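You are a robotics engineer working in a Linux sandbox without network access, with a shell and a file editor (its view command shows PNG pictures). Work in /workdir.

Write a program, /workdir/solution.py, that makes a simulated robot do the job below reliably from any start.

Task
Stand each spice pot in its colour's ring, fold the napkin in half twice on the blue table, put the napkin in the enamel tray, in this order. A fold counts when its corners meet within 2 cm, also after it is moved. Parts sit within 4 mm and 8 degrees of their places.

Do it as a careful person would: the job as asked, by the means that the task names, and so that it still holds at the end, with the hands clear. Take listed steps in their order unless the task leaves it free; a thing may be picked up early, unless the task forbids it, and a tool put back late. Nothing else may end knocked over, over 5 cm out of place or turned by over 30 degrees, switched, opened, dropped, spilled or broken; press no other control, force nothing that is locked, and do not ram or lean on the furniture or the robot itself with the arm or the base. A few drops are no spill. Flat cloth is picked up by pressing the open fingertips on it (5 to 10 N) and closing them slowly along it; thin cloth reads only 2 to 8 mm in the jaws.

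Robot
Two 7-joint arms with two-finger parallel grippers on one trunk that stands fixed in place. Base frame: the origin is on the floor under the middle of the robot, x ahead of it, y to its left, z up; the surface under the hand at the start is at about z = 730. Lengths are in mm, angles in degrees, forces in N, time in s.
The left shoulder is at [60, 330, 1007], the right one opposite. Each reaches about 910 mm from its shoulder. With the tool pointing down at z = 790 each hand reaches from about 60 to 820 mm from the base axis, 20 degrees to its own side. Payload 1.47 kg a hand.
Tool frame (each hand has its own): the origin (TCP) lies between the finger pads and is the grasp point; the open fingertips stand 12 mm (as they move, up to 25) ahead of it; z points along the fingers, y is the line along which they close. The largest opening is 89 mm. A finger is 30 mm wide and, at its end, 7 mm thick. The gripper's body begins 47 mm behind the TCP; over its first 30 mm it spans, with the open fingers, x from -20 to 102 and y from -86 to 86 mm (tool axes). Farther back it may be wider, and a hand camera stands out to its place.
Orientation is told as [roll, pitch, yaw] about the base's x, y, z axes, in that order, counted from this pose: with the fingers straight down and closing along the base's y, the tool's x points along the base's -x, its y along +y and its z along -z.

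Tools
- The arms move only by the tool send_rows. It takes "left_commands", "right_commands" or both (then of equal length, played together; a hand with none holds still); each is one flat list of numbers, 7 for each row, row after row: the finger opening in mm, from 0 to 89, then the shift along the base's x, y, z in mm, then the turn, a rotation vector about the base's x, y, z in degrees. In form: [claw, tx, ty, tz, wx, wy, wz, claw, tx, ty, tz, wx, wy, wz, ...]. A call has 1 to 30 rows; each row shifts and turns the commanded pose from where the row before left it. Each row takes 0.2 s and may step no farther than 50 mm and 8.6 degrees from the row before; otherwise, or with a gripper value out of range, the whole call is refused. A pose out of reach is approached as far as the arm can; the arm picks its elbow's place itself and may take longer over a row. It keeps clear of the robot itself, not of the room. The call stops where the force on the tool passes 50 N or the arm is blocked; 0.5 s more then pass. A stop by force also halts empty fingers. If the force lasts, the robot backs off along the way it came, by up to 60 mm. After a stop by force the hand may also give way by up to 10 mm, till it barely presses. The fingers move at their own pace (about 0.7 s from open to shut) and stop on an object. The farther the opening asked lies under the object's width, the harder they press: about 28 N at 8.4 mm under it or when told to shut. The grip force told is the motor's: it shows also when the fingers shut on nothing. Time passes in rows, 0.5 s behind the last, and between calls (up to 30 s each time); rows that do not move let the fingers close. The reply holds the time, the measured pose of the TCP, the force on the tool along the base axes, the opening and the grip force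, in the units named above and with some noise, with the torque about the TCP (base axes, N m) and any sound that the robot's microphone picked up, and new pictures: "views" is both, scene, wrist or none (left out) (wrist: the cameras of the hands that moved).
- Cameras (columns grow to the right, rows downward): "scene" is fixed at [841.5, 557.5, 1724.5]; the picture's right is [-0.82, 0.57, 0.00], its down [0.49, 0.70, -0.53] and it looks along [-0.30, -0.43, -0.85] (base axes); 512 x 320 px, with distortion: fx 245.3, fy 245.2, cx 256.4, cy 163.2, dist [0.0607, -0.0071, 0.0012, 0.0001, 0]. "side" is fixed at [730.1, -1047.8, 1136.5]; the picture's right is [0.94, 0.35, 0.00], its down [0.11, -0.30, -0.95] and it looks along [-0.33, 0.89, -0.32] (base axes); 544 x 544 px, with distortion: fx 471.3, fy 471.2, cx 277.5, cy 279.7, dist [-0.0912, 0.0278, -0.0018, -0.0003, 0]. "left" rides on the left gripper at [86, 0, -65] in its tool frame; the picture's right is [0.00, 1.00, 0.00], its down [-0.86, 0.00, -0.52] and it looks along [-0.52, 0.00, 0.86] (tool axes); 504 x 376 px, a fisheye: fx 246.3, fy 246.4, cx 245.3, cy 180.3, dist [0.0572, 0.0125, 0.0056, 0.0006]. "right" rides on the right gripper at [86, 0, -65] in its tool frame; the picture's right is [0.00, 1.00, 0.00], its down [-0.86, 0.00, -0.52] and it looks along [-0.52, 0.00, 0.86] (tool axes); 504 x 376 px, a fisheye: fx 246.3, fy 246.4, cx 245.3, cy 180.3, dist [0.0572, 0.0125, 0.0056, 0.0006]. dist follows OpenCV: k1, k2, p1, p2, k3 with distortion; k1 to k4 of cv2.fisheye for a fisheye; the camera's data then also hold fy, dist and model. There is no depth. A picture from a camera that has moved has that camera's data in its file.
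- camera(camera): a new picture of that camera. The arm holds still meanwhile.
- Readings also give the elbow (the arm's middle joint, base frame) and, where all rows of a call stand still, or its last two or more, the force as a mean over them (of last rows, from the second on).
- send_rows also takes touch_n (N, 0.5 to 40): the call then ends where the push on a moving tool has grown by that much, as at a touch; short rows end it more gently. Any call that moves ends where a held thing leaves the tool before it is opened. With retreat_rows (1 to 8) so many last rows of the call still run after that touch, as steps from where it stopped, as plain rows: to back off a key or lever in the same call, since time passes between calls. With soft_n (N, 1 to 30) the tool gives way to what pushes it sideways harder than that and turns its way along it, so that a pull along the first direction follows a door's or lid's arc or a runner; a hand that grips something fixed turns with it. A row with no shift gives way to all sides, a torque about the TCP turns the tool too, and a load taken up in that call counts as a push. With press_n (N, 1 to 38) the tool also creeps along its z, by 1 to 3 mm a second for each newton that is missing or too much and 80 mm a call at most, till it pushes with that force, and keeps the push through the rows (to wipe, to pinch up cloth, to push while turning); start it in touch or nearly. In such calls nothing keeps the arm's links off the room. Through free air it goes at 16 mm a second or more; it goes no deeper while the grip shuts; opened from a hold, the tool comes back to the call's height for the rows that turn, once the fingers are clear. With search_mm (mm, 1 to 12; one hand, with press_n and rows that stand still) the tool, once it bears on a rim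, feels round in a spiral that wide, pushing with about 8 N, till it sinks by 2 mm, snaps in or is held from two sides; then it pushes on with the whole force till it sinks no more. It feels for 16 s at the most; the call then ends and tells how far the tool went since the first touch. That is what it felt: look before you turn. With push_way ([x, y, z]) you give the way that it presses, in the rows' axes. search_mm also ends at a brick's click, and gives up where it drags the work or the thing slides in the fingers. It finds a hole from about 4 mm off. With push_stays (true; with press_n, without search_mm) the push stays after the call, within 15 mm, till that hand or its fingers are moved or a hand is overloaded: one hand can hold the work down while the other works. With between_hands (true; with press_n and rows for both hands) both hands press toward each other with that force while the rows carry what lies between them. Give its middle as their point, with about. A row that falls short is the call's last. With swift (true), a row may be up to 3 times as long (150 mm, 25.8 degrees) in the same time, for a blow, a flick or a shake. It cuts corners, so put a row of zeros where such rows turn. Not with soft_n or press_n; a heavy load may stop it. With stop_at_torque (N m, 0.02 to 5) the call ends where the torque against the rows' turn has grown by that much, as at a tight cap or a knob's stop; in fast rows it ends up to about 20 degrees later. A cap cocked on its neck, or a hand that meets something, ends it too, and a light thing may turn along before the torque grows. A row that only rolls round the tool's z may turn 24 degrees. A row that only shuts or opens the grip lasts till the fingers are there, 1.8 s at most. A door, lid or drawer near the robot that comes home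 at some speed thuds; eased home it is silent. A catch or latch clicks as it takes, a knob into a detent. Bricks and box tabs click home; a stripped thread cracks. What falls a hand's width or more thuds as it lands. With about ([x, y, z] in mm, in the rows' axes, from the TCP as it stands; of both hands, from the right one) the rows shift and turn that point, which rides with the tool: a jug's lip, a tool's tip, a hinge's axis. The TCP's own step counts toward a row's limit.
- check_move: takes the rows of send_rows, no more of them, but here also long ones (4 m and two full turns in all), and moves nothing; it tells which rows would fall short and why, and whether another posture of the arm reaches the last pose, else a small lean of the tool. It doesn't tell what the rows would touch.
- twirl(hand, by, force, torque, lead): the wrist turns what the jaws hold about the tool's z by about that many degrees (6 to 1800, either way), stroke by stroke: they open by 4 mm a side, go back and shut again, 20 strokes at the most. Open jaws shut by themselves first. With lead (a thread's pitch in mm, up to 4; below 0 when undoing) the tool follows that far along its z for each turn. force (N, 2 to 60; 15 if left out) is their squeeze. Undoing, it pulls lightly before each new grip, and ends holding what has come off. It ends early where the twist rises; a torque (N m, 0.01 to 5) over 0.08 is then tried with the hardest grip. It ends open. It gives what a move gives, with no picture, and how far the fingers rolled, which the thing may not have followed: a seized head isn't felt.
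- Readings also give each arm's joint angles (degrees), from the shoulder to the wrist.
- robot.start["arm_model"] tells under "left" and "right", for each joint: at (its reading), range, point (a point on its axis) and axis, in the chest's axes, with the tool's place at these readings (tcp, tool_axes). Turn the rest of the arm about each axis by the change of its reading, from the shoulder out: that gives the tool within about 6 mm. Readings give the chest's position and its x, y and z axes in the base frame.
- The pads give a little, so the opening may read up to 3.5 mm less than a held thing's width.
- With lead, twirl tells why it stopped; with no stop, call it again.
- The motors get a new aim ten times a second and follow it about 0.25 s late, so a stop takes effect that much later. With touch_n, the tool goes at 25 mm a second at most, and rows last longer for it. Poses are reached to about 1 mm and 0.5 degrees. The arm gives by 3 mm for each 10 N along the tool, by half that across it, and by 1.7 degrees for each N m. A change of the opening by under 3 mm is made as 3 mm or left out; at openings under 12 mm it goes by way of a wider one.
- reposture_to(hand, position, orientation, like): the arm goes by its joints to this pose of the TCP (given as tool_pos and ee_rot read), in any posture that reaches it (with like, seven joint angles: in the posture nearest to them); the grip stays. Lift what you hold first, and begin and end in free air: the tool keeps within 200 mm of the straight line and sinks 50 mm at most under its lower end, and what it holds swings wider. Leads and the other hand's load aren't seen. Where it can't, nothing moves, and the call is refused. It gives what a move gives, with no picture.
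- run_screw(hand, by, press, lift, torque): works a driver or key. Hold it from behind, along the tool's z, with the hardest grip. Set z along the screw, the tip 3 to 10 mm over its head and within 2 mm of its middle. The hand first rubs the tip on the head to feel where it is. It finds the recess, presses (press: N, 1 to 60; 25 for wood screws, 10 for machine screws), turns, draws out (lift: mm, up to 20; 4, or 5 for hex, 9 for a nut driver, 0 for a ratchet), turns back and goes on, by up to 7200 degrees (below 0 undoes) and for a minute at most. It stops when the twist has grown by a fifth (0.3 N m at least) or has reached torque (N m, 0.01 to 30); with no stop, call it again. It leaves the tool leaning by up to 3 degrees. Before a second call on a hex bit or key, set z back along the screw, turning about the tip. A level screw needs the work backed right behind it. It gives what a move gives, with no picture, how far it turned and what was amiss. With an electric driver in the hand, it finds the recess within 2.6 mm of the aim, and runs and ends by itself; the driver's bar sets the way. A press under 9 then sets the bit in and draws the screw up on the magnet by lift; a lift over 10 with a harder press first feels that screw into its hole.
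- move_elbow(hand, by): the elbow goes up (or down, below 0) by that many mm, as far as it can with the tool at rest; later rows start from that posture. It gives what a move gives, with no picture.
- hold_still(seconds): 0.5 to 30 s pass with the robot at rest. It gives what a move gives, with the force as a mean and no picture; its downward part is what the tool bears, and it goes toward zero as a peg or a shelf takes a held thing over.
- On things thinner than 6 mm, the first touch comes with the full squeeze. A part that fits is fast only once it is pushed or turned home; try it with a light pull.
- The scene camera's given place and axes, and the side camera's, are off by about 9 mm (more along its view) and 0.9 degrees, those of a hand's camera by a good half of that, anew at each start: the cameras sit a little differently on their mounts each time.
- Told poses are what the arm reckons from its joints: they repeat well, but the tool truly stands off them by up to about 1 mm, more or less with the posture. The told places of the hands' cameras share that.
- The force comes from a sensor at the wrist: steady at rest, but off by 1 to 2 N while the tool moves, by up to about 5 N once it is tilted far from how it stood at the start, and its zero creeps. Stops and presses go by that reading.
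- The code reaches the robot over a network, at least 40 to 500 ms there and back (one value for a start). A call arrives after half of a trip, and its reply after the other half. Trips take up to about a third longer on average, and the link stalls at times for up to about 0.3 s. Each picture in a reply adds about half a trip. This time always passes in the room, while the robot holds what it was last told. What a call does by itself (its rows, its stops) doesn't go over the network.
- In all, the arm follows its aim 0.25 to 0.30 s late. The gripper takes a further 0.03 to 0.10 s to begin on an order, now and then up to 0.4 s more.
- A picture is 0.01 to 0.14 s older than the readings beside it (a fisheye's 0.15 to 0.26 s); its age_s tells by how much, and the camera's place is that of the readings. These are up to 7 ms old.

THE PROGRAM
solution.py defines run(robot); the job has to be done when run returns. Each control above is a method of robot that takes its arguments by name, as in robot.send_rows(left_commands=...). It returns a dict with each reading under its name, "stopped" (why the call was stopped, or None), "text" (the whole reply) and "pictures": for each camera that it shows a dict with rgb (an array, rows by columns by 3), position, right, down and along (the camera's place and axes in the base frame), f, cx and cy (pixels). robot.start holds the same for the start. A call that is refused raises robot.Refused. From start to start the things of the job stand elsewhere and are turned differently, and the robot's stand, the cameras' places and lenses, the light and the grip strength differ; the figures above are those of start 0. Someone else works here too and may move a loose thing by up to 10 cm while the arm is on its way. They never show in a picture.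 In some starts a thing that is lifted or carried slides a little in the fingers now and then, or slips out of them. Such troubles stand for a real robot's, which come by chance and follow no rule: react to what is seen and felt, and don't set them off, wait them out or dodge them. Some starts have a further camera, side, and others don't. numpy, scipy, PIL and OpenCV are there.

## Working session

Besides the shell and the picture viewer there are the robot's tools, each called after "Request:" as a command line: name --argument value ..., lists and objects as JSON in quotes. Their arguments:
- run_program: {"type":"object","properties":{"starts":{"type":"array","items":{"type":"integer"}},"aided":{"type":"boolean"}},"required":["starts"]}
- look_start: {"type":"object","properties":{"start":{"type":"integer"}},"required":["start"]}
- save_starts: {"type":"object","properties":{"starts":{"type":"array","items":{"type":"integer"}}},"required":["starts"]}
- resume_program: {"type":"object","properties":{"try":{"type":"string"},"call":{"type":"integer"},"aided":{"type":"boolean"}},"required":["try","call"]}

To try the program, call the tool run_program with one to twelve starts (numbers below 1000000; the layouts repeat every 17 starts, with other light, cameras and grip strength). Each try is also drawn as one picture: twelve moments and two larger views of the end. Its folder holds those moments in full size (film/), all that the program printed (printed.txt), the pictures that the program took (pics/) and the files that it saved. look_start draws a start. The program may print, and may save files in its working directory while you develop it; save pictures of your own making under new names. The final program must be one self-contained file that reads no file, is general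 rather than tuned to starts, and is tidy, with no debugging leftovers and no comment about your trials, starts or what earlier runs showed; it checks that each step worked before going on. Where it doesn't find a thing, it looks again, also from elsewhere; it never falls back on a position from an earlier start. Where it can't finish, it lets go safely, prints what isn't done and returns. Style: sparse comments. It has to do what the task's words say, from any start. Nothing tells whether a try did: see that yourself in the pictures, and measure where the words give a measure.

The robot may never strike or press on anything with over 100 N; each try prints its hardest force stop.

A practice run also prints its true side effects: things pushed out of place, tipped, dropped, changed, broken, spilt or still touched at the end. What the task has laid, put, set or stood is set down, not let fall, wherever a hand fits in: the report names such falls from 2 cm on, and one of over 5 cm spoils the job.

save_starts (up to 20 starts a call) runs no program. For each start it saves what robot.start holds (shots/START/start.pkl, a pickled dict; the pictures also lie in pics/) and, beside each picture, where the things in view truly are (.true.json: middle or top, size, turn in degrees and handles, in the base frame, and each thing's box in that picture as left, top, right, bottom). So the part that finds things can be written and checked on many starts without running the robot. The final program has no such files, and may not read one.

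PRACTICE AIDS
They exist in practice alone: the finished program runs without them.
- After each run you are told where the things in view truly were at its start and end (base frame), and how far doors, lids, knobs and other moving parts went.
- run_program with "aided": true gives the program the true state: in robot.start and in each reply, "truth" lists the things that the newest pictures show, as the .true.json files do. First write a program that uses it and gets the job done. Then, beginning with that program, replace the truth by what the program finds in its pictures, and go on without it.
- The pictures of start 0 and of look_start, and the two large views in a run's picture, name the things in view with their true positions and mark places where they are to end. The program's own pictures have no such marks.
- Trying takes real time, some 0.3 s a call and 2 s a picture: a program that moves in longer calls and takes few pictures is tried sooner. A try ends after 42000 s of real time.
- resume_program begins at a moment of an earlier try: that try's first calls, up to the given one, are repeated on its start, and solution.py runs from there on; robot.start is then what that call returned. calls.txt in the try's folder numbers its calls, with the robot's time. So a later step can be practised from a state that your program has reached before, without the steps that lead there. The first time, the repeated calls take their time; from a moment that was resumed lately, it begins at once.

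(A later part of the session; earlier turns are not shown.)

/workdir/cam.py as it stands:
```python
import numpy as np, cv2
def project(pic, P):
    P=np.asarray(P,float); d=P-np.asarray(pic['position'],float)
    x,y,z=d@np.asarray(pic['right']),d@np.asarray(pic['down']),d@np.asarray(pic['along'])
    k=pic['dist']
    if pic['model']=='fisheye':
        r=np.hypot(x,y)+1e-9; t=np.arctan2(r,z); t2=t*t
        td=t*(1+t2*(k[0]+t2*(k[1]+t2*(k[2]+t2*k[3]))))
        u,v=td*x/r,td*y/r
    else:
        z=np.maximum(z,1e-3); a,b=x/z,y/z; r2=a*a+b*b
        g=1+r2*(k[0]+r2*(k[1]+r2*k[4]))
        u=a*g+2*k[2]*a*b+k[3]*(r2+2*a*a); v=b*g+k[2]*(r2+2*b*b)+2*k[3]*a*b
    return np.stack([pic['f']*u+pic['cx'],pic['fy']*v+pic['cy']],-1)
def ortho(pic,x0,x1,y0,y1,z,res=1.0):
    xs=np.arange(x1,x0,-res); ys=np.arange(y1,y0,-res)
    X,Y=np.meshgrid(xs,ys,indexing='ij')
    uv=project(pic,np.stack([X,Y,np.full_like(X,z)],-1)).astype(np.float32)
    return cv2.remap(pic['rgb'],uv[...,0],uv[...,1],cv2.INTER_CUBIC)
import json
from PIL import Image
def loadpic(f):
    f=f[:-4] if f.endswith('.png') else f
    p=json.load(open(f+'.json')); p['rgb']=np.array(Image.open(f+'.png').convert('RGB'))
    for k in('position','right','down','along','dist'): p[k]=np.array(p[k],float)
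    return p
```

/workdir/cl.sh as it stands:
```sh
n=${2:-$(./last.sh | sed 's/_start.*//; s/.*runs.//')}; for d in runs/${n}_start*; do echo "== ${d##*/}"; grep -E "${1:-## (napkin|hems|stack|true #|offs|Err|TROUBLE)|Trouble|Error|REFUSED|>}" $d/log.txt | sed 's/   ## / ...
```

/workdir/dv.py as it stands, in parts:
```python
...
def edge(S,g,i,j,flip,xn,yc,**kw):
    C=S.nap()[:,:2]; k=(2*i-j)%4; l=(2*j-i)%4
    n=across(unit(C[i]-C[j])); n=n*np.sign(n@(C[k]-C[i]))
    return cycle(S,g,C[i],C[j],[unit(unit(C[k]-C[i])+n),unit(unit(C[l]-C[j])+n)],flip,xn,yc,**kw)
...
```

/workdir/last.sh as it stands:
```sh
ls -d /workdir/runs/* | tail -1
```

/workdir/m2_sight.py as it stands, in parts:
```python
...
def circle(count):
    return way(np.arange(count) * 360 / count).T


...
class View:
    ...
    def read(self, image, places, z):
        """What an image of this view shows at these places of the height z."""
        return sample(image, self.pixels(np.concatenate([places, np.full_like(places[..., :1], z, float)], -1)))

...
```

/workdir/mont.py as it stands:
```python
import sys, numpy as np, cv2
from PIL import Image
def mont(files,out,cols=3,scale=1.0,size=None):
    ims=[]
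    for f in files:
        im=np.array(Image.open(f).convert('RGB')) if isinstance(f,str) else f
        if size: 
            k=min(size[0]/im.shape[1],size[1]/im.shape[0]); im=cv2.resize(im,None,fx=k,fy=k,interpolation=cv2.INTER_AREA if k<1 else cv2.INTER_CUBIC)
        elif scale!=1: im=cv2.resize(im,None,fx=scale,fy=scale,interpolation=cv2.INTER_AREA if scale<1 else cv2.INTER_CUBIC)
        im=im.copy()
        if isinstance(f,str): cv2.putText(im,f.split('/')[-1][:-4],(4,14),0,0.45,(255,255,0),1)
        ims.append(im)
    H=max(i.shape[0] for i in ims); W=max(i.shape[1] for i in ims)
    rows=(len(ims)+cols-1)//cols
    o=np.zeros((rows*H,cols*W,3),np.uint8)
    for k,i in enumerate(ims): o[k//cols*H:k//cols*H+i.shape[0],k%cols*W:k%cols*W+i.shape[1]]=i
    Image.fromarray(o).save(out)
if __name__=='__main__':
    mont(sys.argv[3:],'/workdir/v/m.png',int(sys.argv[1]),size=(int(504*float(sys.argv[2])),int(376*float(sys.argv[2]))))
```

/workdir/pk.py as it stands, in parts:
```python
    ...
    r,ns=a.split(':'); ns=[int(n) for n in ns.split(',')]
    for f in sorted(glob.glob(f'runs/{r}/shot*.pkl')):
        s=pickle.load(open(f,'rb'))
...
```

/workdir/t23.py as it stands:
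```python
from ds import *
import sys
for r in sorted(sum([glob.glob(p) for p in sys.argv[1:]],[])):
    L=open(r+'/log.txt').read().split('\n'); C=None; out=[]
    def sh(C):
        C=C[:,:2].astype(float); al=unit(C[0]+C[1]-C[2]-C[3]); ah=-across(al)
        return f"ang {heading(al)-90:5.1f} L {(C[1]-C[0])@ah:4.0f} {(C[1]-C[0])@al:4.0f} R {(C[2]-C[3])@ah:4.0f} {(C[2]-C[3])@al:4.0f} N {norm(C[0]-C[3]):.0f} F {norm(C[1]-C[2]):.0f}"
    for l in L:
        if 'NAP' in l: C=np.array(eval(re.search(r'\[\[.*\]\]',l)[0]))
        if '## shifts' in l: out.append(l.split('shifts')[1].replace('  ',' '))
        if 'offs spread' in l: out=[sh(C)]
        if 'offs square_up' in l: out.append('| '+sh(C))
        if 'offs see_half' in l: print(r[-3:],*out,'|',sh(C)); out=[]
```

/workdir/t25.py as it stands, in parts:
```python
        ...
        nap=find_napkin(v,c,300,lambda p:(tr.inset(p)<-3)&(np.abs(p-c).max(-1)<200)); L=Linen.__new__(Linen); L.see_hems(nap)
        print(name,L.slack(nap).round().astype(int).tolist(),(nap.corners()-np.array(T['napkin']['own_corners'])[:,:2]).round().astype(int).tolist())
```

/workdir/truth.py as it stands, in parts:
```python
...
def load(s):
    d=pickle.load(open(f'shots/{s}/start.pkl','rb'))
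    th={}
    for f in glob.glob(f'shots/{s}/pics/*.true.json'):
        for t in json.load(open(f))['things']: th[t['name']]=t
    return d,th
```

```bash
cd /workdir; cat > c2.sh <<'E'
./cl.sh "## (offs (sq|see|quart|ret)|lag|parting|edge|Err|TROUBLE)|Error|REFUSED|one[.:]" $1 | sed 's/array//g; s/offs //; s/^lag \[[^]]*\] /lag/; s/^edge.*/edge/; s/\.[0-9]\([] ]\)/\1/g; s/\[ /[/g; s/parting /p/' | awk '/^==/{print ""} {printf "%s; ",$0}'
E
chmod +x c2.sh; ./c2.sh
```

```text
== 114_start522; edge; square_up #125 [[338,5,0],[335,8,0]] max 479; p[0 10] 0; p[0 0] 0; see_half #146 [[4,-13,1],[1,-3,0]] max 345; lag[11 42] [1 22] 0.27; p[2 -2] 0; quartered #170 [[-2,-38,5],[-9,-38,0],[0,-5,1]] max 39; TROUBLE the second fold's corners do not meet; edge; edge; edge; edge; edge; edge; square_up #370 [[-337,17,-1],[-332,11,0]] max 481; p[1 9. ] 0; p[1 1] 0; see_half #391 [[-8,19,-1],[-4,14,-10]] max 349; lag[10 47] [0 9] 0.35; lag[10 39. ] [0 2] 0.35; p[3 3. ] 0; quartered #415 [[-4,2,0],[-11,23,0],[-4,4,10]] max 25; p[3 2] 0; quartered #445 [[-1,-1,-1],[17,4,-1],[5,3,8]] max 19; return_tray #457 [[0,-1,-1],[8,16,-1],[0,6,9]] max 19; Done.; 
== 114_start523; edge; square_up #125 [[341,9,0],[336,10,3]] max 482; p[1 13. ] 0; p[0 0] 0; see_half #146 [[7,-15,1],[4,-11,3]] max 349; lag[12 38] [2 -2] 0.32; p[1 3] 0; quartered #168 [[6,-16,5],[0,-19,2],[4,-12,2]] max 19; TROUBLE the second fold's corners do not meet; edge; edge; edge; square_up #258 [[-320,27,0],[-324,1,14]] max 468; TROUBLE a hand could not get over the napkin; square_up #311 [[-320,28,0],[-326,5,9]] max 469; p[1 5] 0; p[1 0] 0; see_half #332 [[-21,27,2],[-10,4,0]] max 344; lag[11 42] [1 12] 0.33; p[2 11] 0; quartered #356 [[-6,8,-1],[-27,36,-1],[-3,14,7]] max 45; p[13 -0] 0; quartered #386 [[1,5,0],[22,28,0],[16,6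,11]] max 36; return_tray #398 [[-4,1,0],[-24,25,0],[-3,16,12]] max 35; Done.; 
== 114_start524; edge; square_up #125 [[340,7,0],[336,8,0]] max 483; p[0 15] 0; p[1 0] 0; see_half #146 [[6,-18,0],[1,-9,0]] max 350; lag[12 47] [2 2] 0.33; p[3 3. ] 0; quartered #168 [[2,-8,2],[-2,-8,1],[1,-10,0]] max 10; TROUBLE the second fold's corners do not meet; edge; edge; edge; edge; edge; edge; edge; square_up #384 [[-336,-12,0],[-326,-14,-7]] max 482; p[0 10] 0; p[1 0] 0; see_half #405 [[-11,17,0],[-11,17,-3]] max 349; lag[8 50] [-1 15. ] 0.37; lag[5. 51] [-5. 23] 0.33; quartered #431 [[-10,9,0],[-17,29,-1],[3,14,3]] max 34; TROUBLE the second fold's corners do not meet; edge; edge; edge; edge; edge; edge; square_up #615 [[318,-21,0],[330,-5,-8]] max 481; p[31. 17] 0; p[1 1] 0; see_half #636 [[2,-34,-3],[5,-7,1]] max 348; TROUBLE the first fold's corners do not meet; edge; square_up #704 [[334,-12,0],[330,-10,-8]] max 482; p[-0 15] 0; p[1 1] 0; see_half #725 [[4,-22,0],[5,-8,1]] max 348; lag[15 45] [5 -8. ] 0.29; lag[9 55] [-0 1] 0.26; p[2 3] 1; quartered #749 [[8,2,3],[3,-3,3],[0,-10,1]] max 15; p[7 2] 0; quartered #779 [[-6,-3,2],[-5,1,2],[-12,-2,1]] max 12; return_tray #791 [[0,-5,3],[-3,-3,2],[-3,-11,1]] max 11; Done.; 
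== 114_start613; edge; edge; square_up #189 [[336,15,0],[336,12,3]] max 481; p[2. 16] 0; p[1 2] 0; see_half #210 [[6,-19,-1],[1,-11,4]] max 348; TROUBLE the first fold's corners do not meet; edge; edge; edge; square_up #294 [[324,-6,0],[331,-5,3]] max 470; p[1 9] 0; p[1. 1] 0; see_half #315 [[10,-10,1],[7,-9,3]] max 347; lag[7 38] [-2 -9] 0.26; lag[6 45] [-3 -7] 0.27; lag[8 50] [-1 -3] 0.28; p[3 6] 2; quartered #341 [[8,4,4],[-3,-4,12],[6,-9,3]] max 16; p[6 2] 0; quartered #371 [[-1,-3,5],[-6,4,8],[-9,-3,4]] max 11; TROUBLE the napkin's corners have drifted apart in the tray; edge; edge; square_up #509 [[-3,325,6],[-15,335,0]] max 474; p[2. 10] 0; p[-1 0] 1; see_half #530 [[7,333,8],[4,335,3]] max 346; lag[7 50] [-2 6] 0.34; lag[6 56] [-3 9] 0.27; lag[7 49] [-2 2] 0.24; p[5 6] 0; quartered #556 [[3,-16,0],[-8,-32,0],[-2,-20,5]] max 33; p[10 4] 0; quartered #586 [[-15,-5,0],[-32,0,1],[-18,1,4]] max 32; return_tray #598 [[6,-14,0],[5,-31,0],[1,-17,4]] max 31; Done.; 
== 114_start627; edge; square_up #135 [[331,10,0],[337,14,10]] max 478; p[0 13] 0; p[0 2. ] 0; see_half #156 [[7,-13,-3],[2,-5,11]] max 343; lag[7. 30] [-3. -1.] 0.33; p[1 3] 0; quartered #178 [[6,-4,3],[3,-6,3],[2,-8,2]] max 8; p[10 0] 0; quartered #208 [[6,-7,3],[-3,-2,5],[-5,-1,4]] max 13; TROUBLE the napkin's corners have drifted apart in the tray; edge; edge; edge; edge; edge; edge; edge; edge; TROUBLE the napkin could not be spread out; edge; edge; edge; edge; edge; edge; edge; edge; edge; TROUBLE the napkin could not be spread out; edge; edge; edge; edge; edge; edge; edge; edge; edge; TROUBLE the napkin could not be spread out; edge; edge; square_up #928 [[4,338,-4],[-13,319,0]] max 480; p[0 13] 0; p[1 1] 0; see_half #949 [[4,339,-4],[11,319,4]] max 351; lag[-1 38] [-11 -20] 0.15; lag[9 58] [-0 31] 0.24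; quartered #975 [[24,-31,-1],[34,-62,1],[32,-60,7]] max 71; TROUBLE the second fold's corners do not meet; edge; edge; edge; edge; edge; square_up #1109 [[16,-333,0],[-10,-315,-5]] max 464; TROUBLE the napkin does not lie flat; edge; edge; edge; edge; edge; square_up #1241 [[-22,-331,0],[-3,-329,-7]] max 464; TROUBLE the napkin does not lie flat; edge; edge; edge; edge; edge; square_up #1375 [[-2,-338,-2],[-9,-335,-7]] max 483; p[0 -0] 0; p[1 13] 0; see_half #1396 [[8,-339,1],[14,-338,0]] max 355; lag[13 45] [3 23] 0.13; quartered #1420 [[29,-46,-9],[55,14,-12],[38,-6,-12]] max 65; TROUBLE the second fold's corners do not meet; edge; edge; edge; square_up #1548 [[-16,339,0],[-29,319,3]] max 486; p[1 14] 0; p[1 2] 0; see_half #1569 [[1,336,0],[-19,317,-2]] max 355; lag[5 51] [-4 30] 0.29; quartered #1593 [[15,-44,-1],[11,-63,13],[-120,46,2]] max 171; TROUBLE the second fold's corners do not meet; edge; edge; edge; edge; square_up #1727 [[326,51,0],[317,59,11]] max 476; TROUBLE the napkin does not lie flat; edge; square_up #1779 [[332,12,0],[336,15,0]] max 480; p[1 3] 0; p[0 11] 0; see_half #1800 [[5,13,0],[6,12,3]] max 348; lag[8 43] [-1 21] 0.36; p[7 20] 0; quartered #1824 [[10,15,-1],[14,28,0],[5,-18,8]] max 48; TROUBLE the second fold's corners do not meet; edge; edge; edge; edge; edge; edge; edge; edge; edge; TROUBLE the napkin could not be spread out; edge; edge; edge; edge; edge; edge; edge; edge; edge; TROUBLE the napkin could not be spread out; edge; edge; edge; edge; edge; edge; edge; edge; edge; TROUBLE the napkin could not be spread out; return_tray #2438 [[-330,26,-6],[-315,-164,-9],[0,-192,-9]] max 396; Not done: the napkin is not folded in the tray: the napkin could not be spread out; 
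== 114_start628; edge; square_up #111 [[328,2,0],[337,10,7]] max 475; p[0 12] 0; p[-0. 1] 0; see_half #132 [[2,-12,-1],[2,-1,7]] max 342; lag[11 37] [1 -3] 0.28; p[2 1] 0; quartered #154 [[7,-4,3],[6,-5,3],[1,-3,1]] max 9; p[10 1] 0; quartered #184 [[6,-9,2],[-5,-4,3],[-5,-1,1]] max 14; TROUBLE the napkin's corners have drifted apart in the tray; edge; square_up #272 [[-17,335,-5],[-10,336,3]] max 473; p[0 11] 0; p[0 1] 0; see_half #293 [[7,335,-5],[-9,337,6]] max 346; lag[16 38] [6 -8] 0.25; lag[11 45] [1 -1] 0.31; p[-3 2] 25; quartered #317 [[4,-11,4],[-2,-13,2],[-27,-5,10]] max 32; TROUBLE the second fold's corners do not meet; edge; edge; edge; edge; edge; edge; TROUBLE the hands were stopped while carrying the napkin; edge; edge; edge; edge; edge; edge; edge; edge; edge; TROUBLE the napkin could not be spread out; edge; edge; edge; square_up #797 [[-332,32,0],[-301,49,-5]] max 473; see_half #818 [[-6,24,0],[-16,44,-16]] max 362; TROUBLE the first fold's corners do not meet; edge; square_up #910 [[-330,10,0],[-329,6,-8]] max 477; p[-0 7] 0; p[1 1] 0; see_half #931 [[-12,18,0],[-6,18,-17]] max 349; lag[6 42] [-3 -2] 0.34; p[5 4] 0; quartered #953 [[13,-11,-1],[1,6,-1],[13,-12,9]] max 24; p[10 1] 0; quartered #983 [[-19,-13,0],[-6,-10,-1],[-4,-17,13]] max 23; return_tray #995 [[11,-20,0],[9,-8,-1],[16,-6,13]] max 23; Done.; 
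```

```bash
cd /workdir; python t23.py 'runs/114*' | sed 's/  */ /g; s/, /,/g' | cut -c1-230 | grep -v -E "ang -?(8|9|17)[0-9]" | head -14; for d in runs/114*; do echo $d $(awk '/^[0-9]+ /{for(i=2;i<=5;i++) if($i~/^[0-9]+s$/){s+=$i}} END{print s}' $d/log.txt) $(stat -c %y $d/log.txt | cut -c12-19); done
```

```text
522 ang -0.1 L 326 -17 R 327 1 N 341 F 323 [[-6,-1],[-3,-2]] [[0,19],[6,1]] [[-2,-2],[0,-4]] [[0,10],[1,2]] | ang 1.8 L 338 -6 R 335 -2 N 338 F 335 | ang -0.4 L 4 -13 R 1 -3 N 342 F 332
523 ang 1.0 L 333 -17 R 328 -1 N 336 F 321 [[-1,-1],[-3,-6]] [[0,19],[6,1]] [[0,-2],[0,-9]] [[-1,11],[0,2]] | ang 3.4 L 341 -11 R 336 -10 N 333 F 331 | ang -0.3 L 7 -15 R 4 -11 N 338 F 334
523 ang -180.0 L 320 -27 R 324 -1 N 339 F 313 [[-1,-5],[-10,-13]] [[0,8],[0,3]] [[-5,-4],[-12,-11]] [[0,6],[0,4]] | ang -180.5 L 320 -25 R 326 -2 N 338 F 315 | ang -181.1 L 22 -27 R 10 -4 N 340 F 317
524 ang 0.1 L 335 -14 R 326 2 N 338 F 323 [[0,-2],[-3,-4]] [[0,18],[5,2]] [[0,-4],[0,-7]] [[-1,12],[2,4]] | ang 2.9 L 340 -10 R 336 -9 N 337 F 335 | ang -0.4 L 6 -18 R 1 -9 N 341 F 332
524 ang 2.1 L 305 -40 R 323 -21 N 339 F 320 [[-6,-10],[-2,-9]] [[13,13],[3,9]] [[0,-9],[0,-9]] [[11,12],[2,9]] | ang 2.4 L 317 -35 R 329 -19 N 337 F 322 | ang 1.3 L 1 -34 R 5 -7 N 341 F 314
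524 ang -2.0 L 322 -36 R 323 -18 N 335 F 317 [[-4,-9],[-2,-9]] [[8,26],[7,6]] [[0,-6],[0,-7]] [[1,16],[5,6]] | ang 0.7 L 334 -16 R 330 -14 N 335 F 333 | ang -0.1 L 4 -22 R 5 -8 N 340 F 326
613 ang -0.3 L 327 -11 R 327 -12 N 331 F 332 [[-1,-6],[-2,-15]] [[0,15],[0,5]] [[0,-5],[-1,-14]] [[-1,12],[0,4]] | ang 3.9 L 336 -8 R 336 -11 N 333 F 336 | ang -0.4 L 6 -19 R 1 -11 N 337 F 329
613 ang -0.8 L 321 -3 R 322 -16 N 324 F 337 [[-4,-2],[-8,-17]] [[5,5],[4,1]] [[-5,-1],[-1,-6]] [[5,5],[4,1]] | ang -0.8 L 324 -2 R 331 -1 N 337 F 336 | ang 0.4 L 10 -10 R 7 -9 N 338 F 337
627 ang 0.3 L 312 -2 R 329 10 N 338 F 326 [[-19,1],[-2,-5]] [[1,10],[5,3]] [[-4,-4],[0,-8]] [[0,6],[0,4]] | ang 2.7 L 331 -6 R 337 -2 N 339 F 336 | ang 0.3 L 7 -13 R 2 -5 N 338 F 330
628 ang 0.2 L 327 -13 R 325 7 N 340 F 320 [[-6,-1],[-3,-2]] [[0,16],[8,1]] [[-6,-3],[0,-4]] [[0,10],[1,3]] | ang 1.6 L 328 -7 R 337 0 N 340 F 332 | ang -0.2 L 2 -12 R 2 -1 N 341 F 330
runs/114_start522 4521 12:27:46
runs/114_start523 2580 11:54:41
runs/114_start524 5776 12:48:47
runs/114_start613 4609 12:29:09
runs/114_start627 20390 16:55:37
runs/114_start628 7431 13:16:33
```

```bash
cd /workdir && cat > sp.py <<'E'
# sp.py run from count : views before each lay_again with the chosen edge
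import sys,re,glob,pickle,cv2,numpy as np
from mont import mont
from cam import ortho
ims=[]
for a in sys.argv[1:]:
    r,n0,cnt=a.split(':'); t=open(f'runs/{r}/log.txt').read()
    E={int(m[1]):(eval(m[2]),eval(m[3])) for m in re.finditer(r'NAP  #(\d+)[^\n]*\n +## edge (\[\[.*?\]\]) (\[\[.*?\]\])',t) if int(m[1])>=int(n0)}
    E=dict(list(E.items())[:int(cnt)]); c=np.array(re.search(r'## plan \S+ \S+ \[(.*)\]',t)[1].split(),float); half,px=240,200
    for f in sorted(glob.glob(f'runs/{r}/shot*.pkl')):
        d=pickle.load(open(f,'rb'))
        if d['n'] not in E: continue
        im=ortho(d['pics']['left'],c[0]-half,c[0]+half,c[1]-half,c[1]+half,732,2*half/px).copy()
        U=lambda q:(int((c[1]+half-q[1])*px/2/half),int((c[0]+half-q[0])*px/2/half))
        for i,q in enumerate(d['truth']['napkin']['own_corners']): cv2.putText(im,str(i),(U(q)[0]-3,U(q)[1]+4),0,0.4,(0,255,0),1)
        for q in E[d['n']][1]: cv2.circle(im,U(q),3,(0,0,255),-1)
        cv2.putText(im,f"{r[-3:]} #{d['n']}",(2,10),0,0.35,(255,255,0),1); ims.append(im)
mont(ims,'v/m.png',7)
E
python sp.py 114_start627:200:14 114_start522:165:7 114_start524:165:7 114_start628:315:14
```

```text
(no output)
```

View /workdir/v/m.png

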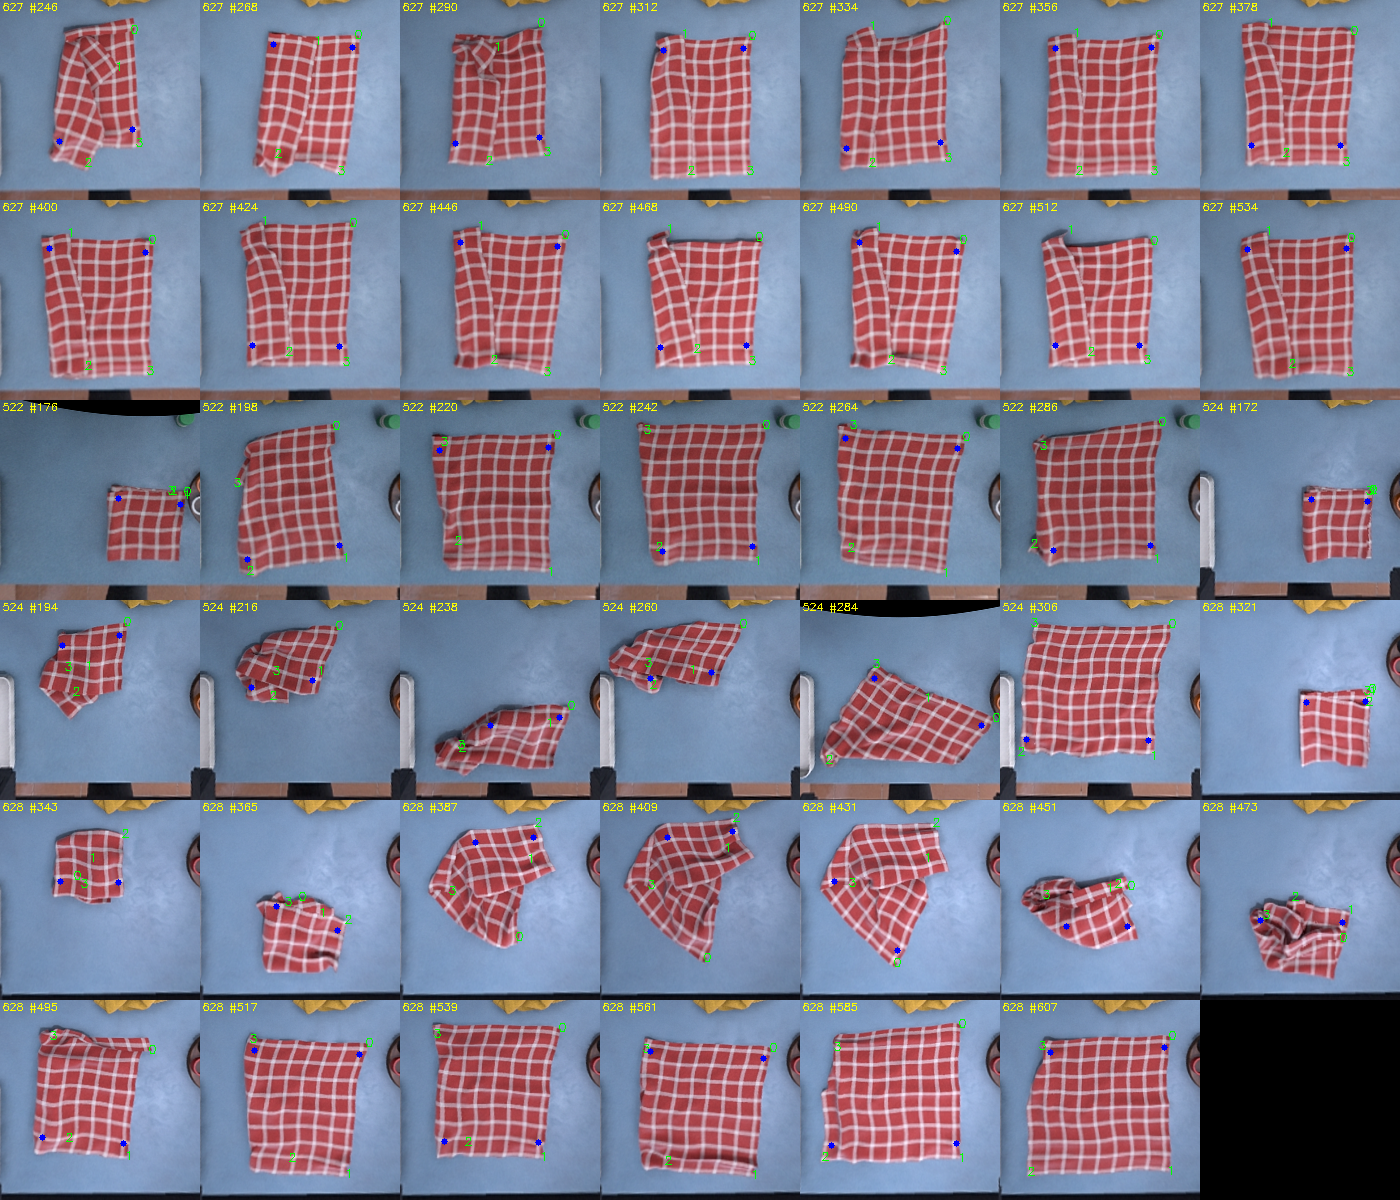

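```bash
cd /workdir && wc -l m[0-9]_*.py && cat m1_motion.py m2_sight.py
```

```text
  226 m1_motion.py
  143 m2_sight.py
  176 m3_pots.py
  337 m4_spices.py
  167 m5_linen.py
  208 m6_cloth.py
  327 m7_job.py
   25 m8_run.py
 1609 total
from itertools import permutations

import numpy as np
import cv2
from scipy import ndimage as ndi
from scipy.optimize import least_squares, linear_sum_assignment
from scipy.spatial.transform import Rotation

HANDS = ("left", "right")
SIDE = {"left": 1, "right": -1}
DOWN = np.diag([-1.0, 1.0, -1.0])
UP = np.array([0.0, 0.0, 1.0])
STILL = [0] * 6
OPEN = 88
TABLE = 730
HIGH = TABLE + 160


class Trouble(Exception):
    pass


def norm(v):
    return float(np.linalg.norm(v))


def unit(v):
    return np.asarray(v, float) / (norm(v) + 1e-9)


def heading(v):
    return float(np.degrees(np.arctan2(v[1], v[0])))


def way(angle):
    return np.array([np.cos(np.radians(angle)), np.sin(np.radians(angle))])


def across(v):
    return np.array([-v[1], v[0]])


def wrap(angle, period=360):
    return (angle + period / 2) % period - period / 2


def at(xy, z):
    return np.array([xy[0], xy[1], z], float)


def turn(vector):
    return Rotation.from_rotvec(vector, degrees=True).as_matrix()


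def facing(angle, lean=0.0, toward=None):
    """Tool pointing down, its camera on the side `angle`, its fingertips leaning out `toward`."""
    toward = angle if toward is None else toward
    return turn(-lean * at(across(way(toward)), 0)) @ turn((angle + 180) * UP) @ DOWN


def reach_of_tips(opening):
    return float(np.interp(opening, [0, 20, 40, 60, 75, 89], [25, 26, 24.8, 21.7, 17.6, 12.5]))


def tips(xy, z, angle, opening=0, lean=0.0, toward=None):
    """Place, axes and opening of a hand whose fingertips stand at xy, z."""
    R = facing(angle, lean, toward)
    return at(xy, z) - R[:, 2] * reach_of_tips(opening), R, opening


def row(pose, goal):
    """The row that leads from one (place, axes, opening) to another."""
    return [goal[2], *(goal[0] - pose[0]), *Rotation.from_matrix(goal[1] @ pose[1].T).as_rotvec(degrees=True)]


def need(done, what):
    if not done:
        raise Trouble(what)


class Arm:
    def __init__(self, model, start):
        axes, chest = np.array(start["chest axes"], float), np.array(start["chest position"], float)
        self.zero, self.range = np.array(model["at"], float), np.array(model["range"], float)
        self.points = np.array(model["point"]) @ axes + chest
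        self.axes = np.array([unit(a) for a in np.array(model["axis"]) @ axes])
        self.tcp = np.array(model["tcp"]) @ axes + chest
        self.tool = (np.array(model["tool_axes"]) @ axes).T
        self.shoulder = self.points[1]

    def forward(self, q):
        R, t, points, axes = np.eye(3), np.zeros(3), [], []
        for point, axis, angle in zip(self.points, self.axes, q - self.zero):
            points.append(R @ point + t)
            axes.append(R @ axis)
            Q = cv2.Rodrigues(axes[-1] * np.radians(angle))[0]
            R, t = Q @ R, Q @ (t - points[-1]) + points[-1]
        return R @ self.tcp + t, R @ self.tool, np.array(points), np.array(axes)

    def posture(self, p, R, wrist=25, elbow=0):
        """Joint angles for this pose, or None: the last joint near `wrist`, the elbow `elbow` mm out to the left."""
        out = p - self.shoulder
        side = at(across(unit(out[:2])), 0)
        q = np.array([heading(out) * np.sign(self.axes[0, 2]), 10, 0, 100, 0, 70, 0.0])
        if elbow:
            q[:3] += [-60, 25, 60]
        _, now, _, axes = self.forward(q)
        q[6] = Rotation.from_matrix(R @ now.T).as_rotvec(degrees=True) @ axes[6]
        for _ in range(40):
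            x, now, points, axes = self.forward(q)
            if elbow:
                off, slope = elbow - (points[3] - self.shoulder) @ side, np.cross(axes[:3], points[3] - points[:3]) @ side
            else:
                off, slope = -200 * np.radians(q[2]), [0, 0, 200]
            error = np.r_[p - x, 200 * Rotation.from_matrix(R @ now.T).as_rotvec(), off]
            if norm(error) < 1:
                q[6] = wrap(q[6] - wrist) + wrist
                return q
            J = np.vstack([np.cross(axes, x - points).T, 200 * axes.T, np.r_[slope, 0, 0, 0, 0]])
            dq = np.degrees(J.T @ np.linalg.solve(J @ J.T + 200 * np.eye(7), error))
            q += dq * min(1, 20 / np.abs(dq).max())
            q[:6] = np.clip(q[:6], self.range[:6, 0] + 3, self.range[:6, 1] - 3)
            q[3] = max(q[3], 28)
        return None

    def reaches(self, p, R):
        q = self.posture(p, R, wrist=0)
        return q is not None and abs(q[6]) < 165


class Rig:
    def __init__(self, robot):
        self.robot, self.state = robot, robot.start
        self.arm = {h: Arm(robot.start["arm_model"][h], robot.start) for h in HANDS}
        self.claw = {h: OPEN if self.gap(h) > 80 else self.gap(h) * (self.gap(h) > 15) for h in HANDS}

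    def place(self, hand):
        return np.array(self.state[hand + "_tool_pos"], float)

    def axes(self, hand):
        return Rotation.from_euler("xyz", self.state[hand + "_ee_rot"], degrees=True).as_matrix() @ DOWN

    def gap(self, hand):
        return self.state[hand + "_finger_gap"]

    def force(self, hand):
        return np.array(self.state[hand + "_contact_force"], float)

    def joints(self, hand):
        return np.array(self.state[hand + "_joint angles"], float)

    def rows(self, rows, **options):
        """Plays rows; tells whether they all ran."""
        for hand, table in rows.items():
            table = np.array(table, float).reshape(-1, 7)
            self.claw[hand] = table[-1, 0]
            options[hand + "_commands"] = table.ravel().tolist()
        self.state = self.robot.send_rows(**options)
        return not self.state["stopped"] and "out of reach" not in self.state["text"]

    def move(self, paths, step=45, **options):
        """Each hand runs through its list of (place, axes, opening); what is left out stays."""
        now = {h: (self.place(h), self.axes(h), self.claw[h]) for h in paths}
        rows = {h: [] for h in paths}
        for goals in zip(*paths.values()):
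            legs = {}
            for hand, goal in zip(paths, goals):
                goal = [a if b is None else b for a, b in zip(now[hand], [*goal, None, None])]
                spin = Rotation.from_matrix(goal[1] @ now[hand][1].T).as_rotvec(degrees=True)
                legs[hand] = np.r_[np.asarray(goal[0], float) - now[hand][0], spin]
                now[hand] = goal
            n = int(np.ceil(max(max(norm(d[:3]) / step, norm(d[3:]) / 8, 1) for d in legs.values())))
            for hand, leg in legs.items():
                rows[hand] += [[now[hand][2], *(leg / n)]] * n
        count = len(next(iter(rows.values())))
        return all(self.rows({h: r[k:k + 30] for h, r in rows.items()}, **options) for k in range(0, count, 30))

    def go(self, hand, place=None, axes=None, opening=None, **options):
        return self.move({hand: [(place, axes, opening)]}, **options)

    def grip(self, hands, opening, **options):
        return self.rows({h: [[opening, 0, 0, 0, 0, 0, 0]] * 2 for h in hands}, **options)

    def swing(self, hand, place, axes, **manner):
        """Through free air to a pose, with the elbow up and the wrist unwound."""
        place = np.asarray(place, float)
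        q = self.arm[hand].posture(place, axes, **manner)
        if q is None:
            return False
        q[6] = np.clip(q[6], -172, 172)
        rot = Rotation.from_matrix(axes @ DOWN).as_euler("xyz", degrees=True)
        try:
            self.state = self.robot.reposture_to(
                hand=hand, position=place.tolist(), orientation=rot.tolist(), like=q.tolist())
        except self.robot.Refused:
            return False
        return not self.state["stopped"] and norm(self.place(hand) - place) < 8

    def fly(self, hand, place, axes):
        """Up, over and down to a pose."""
        self.rise([hand], HIGH)
        return self.swing(hand, at(place, max(place[2], HIGH)), axes) and (place[2] >= HIGH or self.go(hand, place))

    def flies(self, hand, place, axes):
        return all(self.arm[hand].reaches(at(place, z), axes) for z in {max(place[2], HIGH), place[2]})

    def bearing(self, hand, xy):
        return heading(xy[:2] - self.arm[hand].shoulder[:2])

    def reaching(self, hand, xy, z, angle, opening=0):
        """Like tips, but leaning where the upright tool would be too far from the shoulder or too near."""
        out = xy - self.arm[hand].shoulder[:2]
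        upright = np.clip(norm(out), 190, np.interp(z, [735, 875, 1035, 1100], [705, 690, 640, 605]))
        return tips(xy, z, angle, opening, np.clip((norm(out) - upright) / 3.3, -20, 40), heading(out))

    def rise(self, hands, z=880):
        low = [h for h in hands if self.place(h)[2] < z - 5]
        return not low or self.move({h: [(at(self.place(h), z),)] for h in low})

    def rest(self, hand):
        """Out of the other hand's way."""
        goal = np.array([330, SIDE[hand] * 400, 1000.0])
        if norm(self.place(hand) - goal) > 30:
            self.rise([hand])
            if not self.swing(hand, goal, facing(SIDE[hand] * 90)):
                self.go(hand, goal)
# Tints are log(red / green), log(blue / green) and half the log of the brightness, all against the blue table's.
COLOURS = {"purple": (0.6, 0.55, 0), "black": (0.16, -0.02, -0.35), "blue": (-0.2, 0.42, -0.1),
           "green": (-0.48, -0.5, -0.15), "red": (1.05, -0.09, -0.15), "orange": (0.71, -0.66, -0.05),
           "white": (0.18, -0.1, 0.25), "yellow": (0.36, -1.0, 0)}
GROUNDS = {"table": (0, 0, 0), "shade": (0, 0, -0.17), "teal": (-0.45, -0.12, -0.1), "wood": (0.45, -0.22, -0.35)}
NAMES = [*COLOURS, *GROUNDS]
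CAMERA = np.array([86.0, 0, -65])


def circle(count):
    return way(np.arange(count) * 360 / count).T


def sample(image, pixels):
    """The image at these (column, row) places."""
    flat = np.float32(pixels).reshape(-1, 2)
    grid = np.resize(flat, (len(flat) // 1000 + 1, 1000, 2))
    values = cv2.remap(image, grid, None, cv2.INTER_LINEAR, borderMode=cv2.BORDER_REPLICATE)
    return values.reshape(-1, *image.shape[2:])[:len(flat)].reshape(pixels.shape[:-1] + image.shape[2:])


class View:
    """A hand camera's picture. `mount` corrects the camera's told place and axes."""

    def __init__(self, picture, mount, gap):
        self.picture, self.image = picture, picture["rgb"].astype(np.float32)
        self.focal, self.centre = np.array([picture["f"], picture["fy"]]), np.array([picture["cx"], picture["cy"]])
        self.angles = np.linspace(0, np.pi, 1000)
        self.radii = self.angles * np.polyval([*picture["dist"][::-1], 1], self.angles ** 2)
        self.told = np.array([picture[k] for k in ("right", "down", "along")], float).T
        self.names = None
        self.aim(np.zeros(6))
        self.clear = self.unhidden(gap)
        self.aim(mount)
        light = np.log(cv2.GaussianBlur(self.image, (0, 0), 0.8) + 8)
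        tint = np.dstack([light[..., 0] - light[..., 1], light[..., 2] - light[..., 1], light.mean(-1) / 2])
        blue = (self.clear > 0) & (abs(tint[..., 0] + 0.22) < 0.16) & (abs(tint[..., 1] - 0.18) < 0.12)
        self.tint = tint - np.median(tint[blue | ~blue.any()], 0)

    def aim(self, mount):
        self.place, self.axes = self.picture["position"] + self.told @ mount[:3], self.told @ turn(mount[3:])

    def unhidden(self, gap):
        """1 where the picture shows neither the open gripper nor the lens's rim."""
        rows, columns = np.indices(self.image.shape[:2])
        clear = np.uint8((np.hypot(columns - self.centre[0], rows - self.centre[1]) < 1.17 * self.focal[0]) & (rows < 325))
        tool = self.told @ np.array([[0, 1, 0], [-0.857, 0, -0.515], [-0.515, 0, 0.857]])
        for side in (-1, 1) * (gap > 16):
            outline = [(gap / 2 - 4, reach_of_tips(gap) + 4), (gap / 2 + 13, reach_of_tips(gap) + 4), (gap / 2 - 8, -47),
                       (gap / 2 + 32, -25), (95, -47)]
            corners = [[x, side * y, z] for x in (-20, 20) for y, z in outline] - CAMERA
            cv2.fillConvexPoly(clear, cv2.convexHull(np.int32(self.pixels(self.place + corners @ tool.T))), 0)
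        clear[[0, -1]] = clear[:, [0, -1]] = 0
        return clear.astype(np.float32)

    def pixels(self, points):
        local = (points - self.place) @ self.axes
        aside = np.hypot(local[..., 0], local[..., 1]) + 1e-9
        radius = np.interp(np.arctan2(aside, local[..., 2]), self.angles, self.radii)
        return local[..., :2] * (radius / aside)[..., None] * self.focal + self.centre

    def ground(self, pixels, z):
        """Where these pixels' rays meet the height z."""
        flat = (pixels - self.centre) / self.focal
        radius = np.hypot(flat[..., 0], flat[..., 1])[..., None] + 1e-9
        angle = np.interp(radius, self.radii, self.angles)
        rays = np.concatenate([flat * np.sin(angle) / radius, np.cos(angle)], -1) @ self.axes.T
        return self.place[:2] + rays[..., :2] * (z - self.place[2]) / np.minimum(rays[..., 2:], -0.05)

    def read(self, image, places, z):
        """What an image of this view shows at these places of the height z."""
        return sample(image, self.pixels(np.concatenate([places, np.full_like(places[..., :1], z, float)], -1)))

    def sees(self, places, z):
        return self.read(self.clear, places, z) > 0.99

    def paint(self, colour):
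        """1 where the picture is nearer to this colour than to any other."""
        if self.names is None:
            tints = [*COLOURS.values(), *GROUNDS.values()]
            self.names = np.argmin([((self.tint - np.float32(t)) ** 2).sum(-1) for t in tints], 0)
        return (self.names == NAMES.index(colour)) * self.clear

    def snap(self, points, normals, reach=2.5):
        """The shift that lays these outline points on the picture's edges."""
        steps, shift = np.arange(-reach, reach + 0.1, 0.25), np.zeros(2)
        smooth = cv2.GaussianBlur(self.image, (0, 0), 0.7)
        for _ in range(2):
            lines = points[:, None] + shift + normals[:, None] * steps[:, None]
            slope = np.linalg.norm(sample(smooth, lines + 0.7 * normals[:, None]) - sample(smooth, lines - 0.7 * normals[:, None]), axis=-1)
            peak = np.maximum(slope - 0.6 * slope.max(1, keepdims=True), 1e-6)
            offset, weight = peak @ steps / peak.sum(1), np.minimum(slope.max(1) / 15, 1) * sample(self.clear, points)
            shift += least_squares(lambda s: np.r_[weight * (normals @ s - offset), 0.1 * s], [0, 0], loss="cauchy", f_scale=0.5).x
        return shift


def grid(reach, step):
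    line = np.arange(-(reach // step), reach // step + 1) * step
    return np.stack(np.meshgrid(line, line, indexing="ij"), -1)


def spot_filter(radius, width, step):
    """Averages over a ring; over a disc if `radius` is 0."""
    kernel = np.float32(abs(np.linalg.norm(grid(radius + width + step, step), axis=-1) - radius) <= width)
    return kernel / kernel.sum()


class Eyes:
    """The hands' cameras, and a map of where they have seen the bare table."""

    def __init__(self, rig):
        self.rig, self.mount = rig, {h: np.zeros(6) for h in HANDS}
        self.places = grid(900, 5)[70:-70] + [650, -50]
        self.bare, self.seen = np.zeros((2, *self.places.shape[:2]), bool)

    def view(self, hand):
        return View(self.rig.robot.camera(camera=hand)["pictures"][hand], self.mount[hand], self.rig.gap(hand))

    def look(self, hand, target, distance, twist=0, slant=19, tilt=0):
        """A view of `target`, which lies `slant` degrees off the fingers' line; None if the hand cannot get there."""
        rig, out = self.rig, self.rig.bearing(hand, target)
        offset = CAMERA + distance * np.array([-np.sin(np.radians(slant)), 0, np.cos(np.radians(slant))])
        for lean in (0, 10, -10, 20, 30, -20, 40, 50, 60):
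            axes = facing(out + twist, lean, out) @ turn([0, tilt, 0])
            place = target - axes @ offset
            if place[2] > TABLE + 125 and rig.flies(hand, place, axes):
                return self.view(hand) if rig.fly(hand, place, axes) else None
        return None

    def chart(self, view):
        tint = view.read(view.tint, self.places, TABLE)
        near = np.linalg.norm(self.places - view.place[:2], axis=-1) < 1.4 * (view.place[2] - TABLE)
        seen = near & view.sees(self.places, TABLE)
        self.seen |= seen
        self.bare |= seen & (np.hypot(tint[..., 0], tint[..., 1]) < 0.1) & (abs(tint[..., 2]) < 0.25)

    def room(self, places, small=0):
        """How far these places are from anything but bare table and things under `small` across."""
        blocked = ~self.bare
        if small:
            blocked = cv2.morphologyEx(np.uint8(blocked), cv2.MORPH_OPEN, np.uint8(spot_filter(0, small / 2, 5) > 0)) > 0
        room = np.float32(5 * ndi.distance_transform_edt(~blocked))
        return sample(room, ((places - self.places[0, 0]) / 5)[..., ::-1])
```

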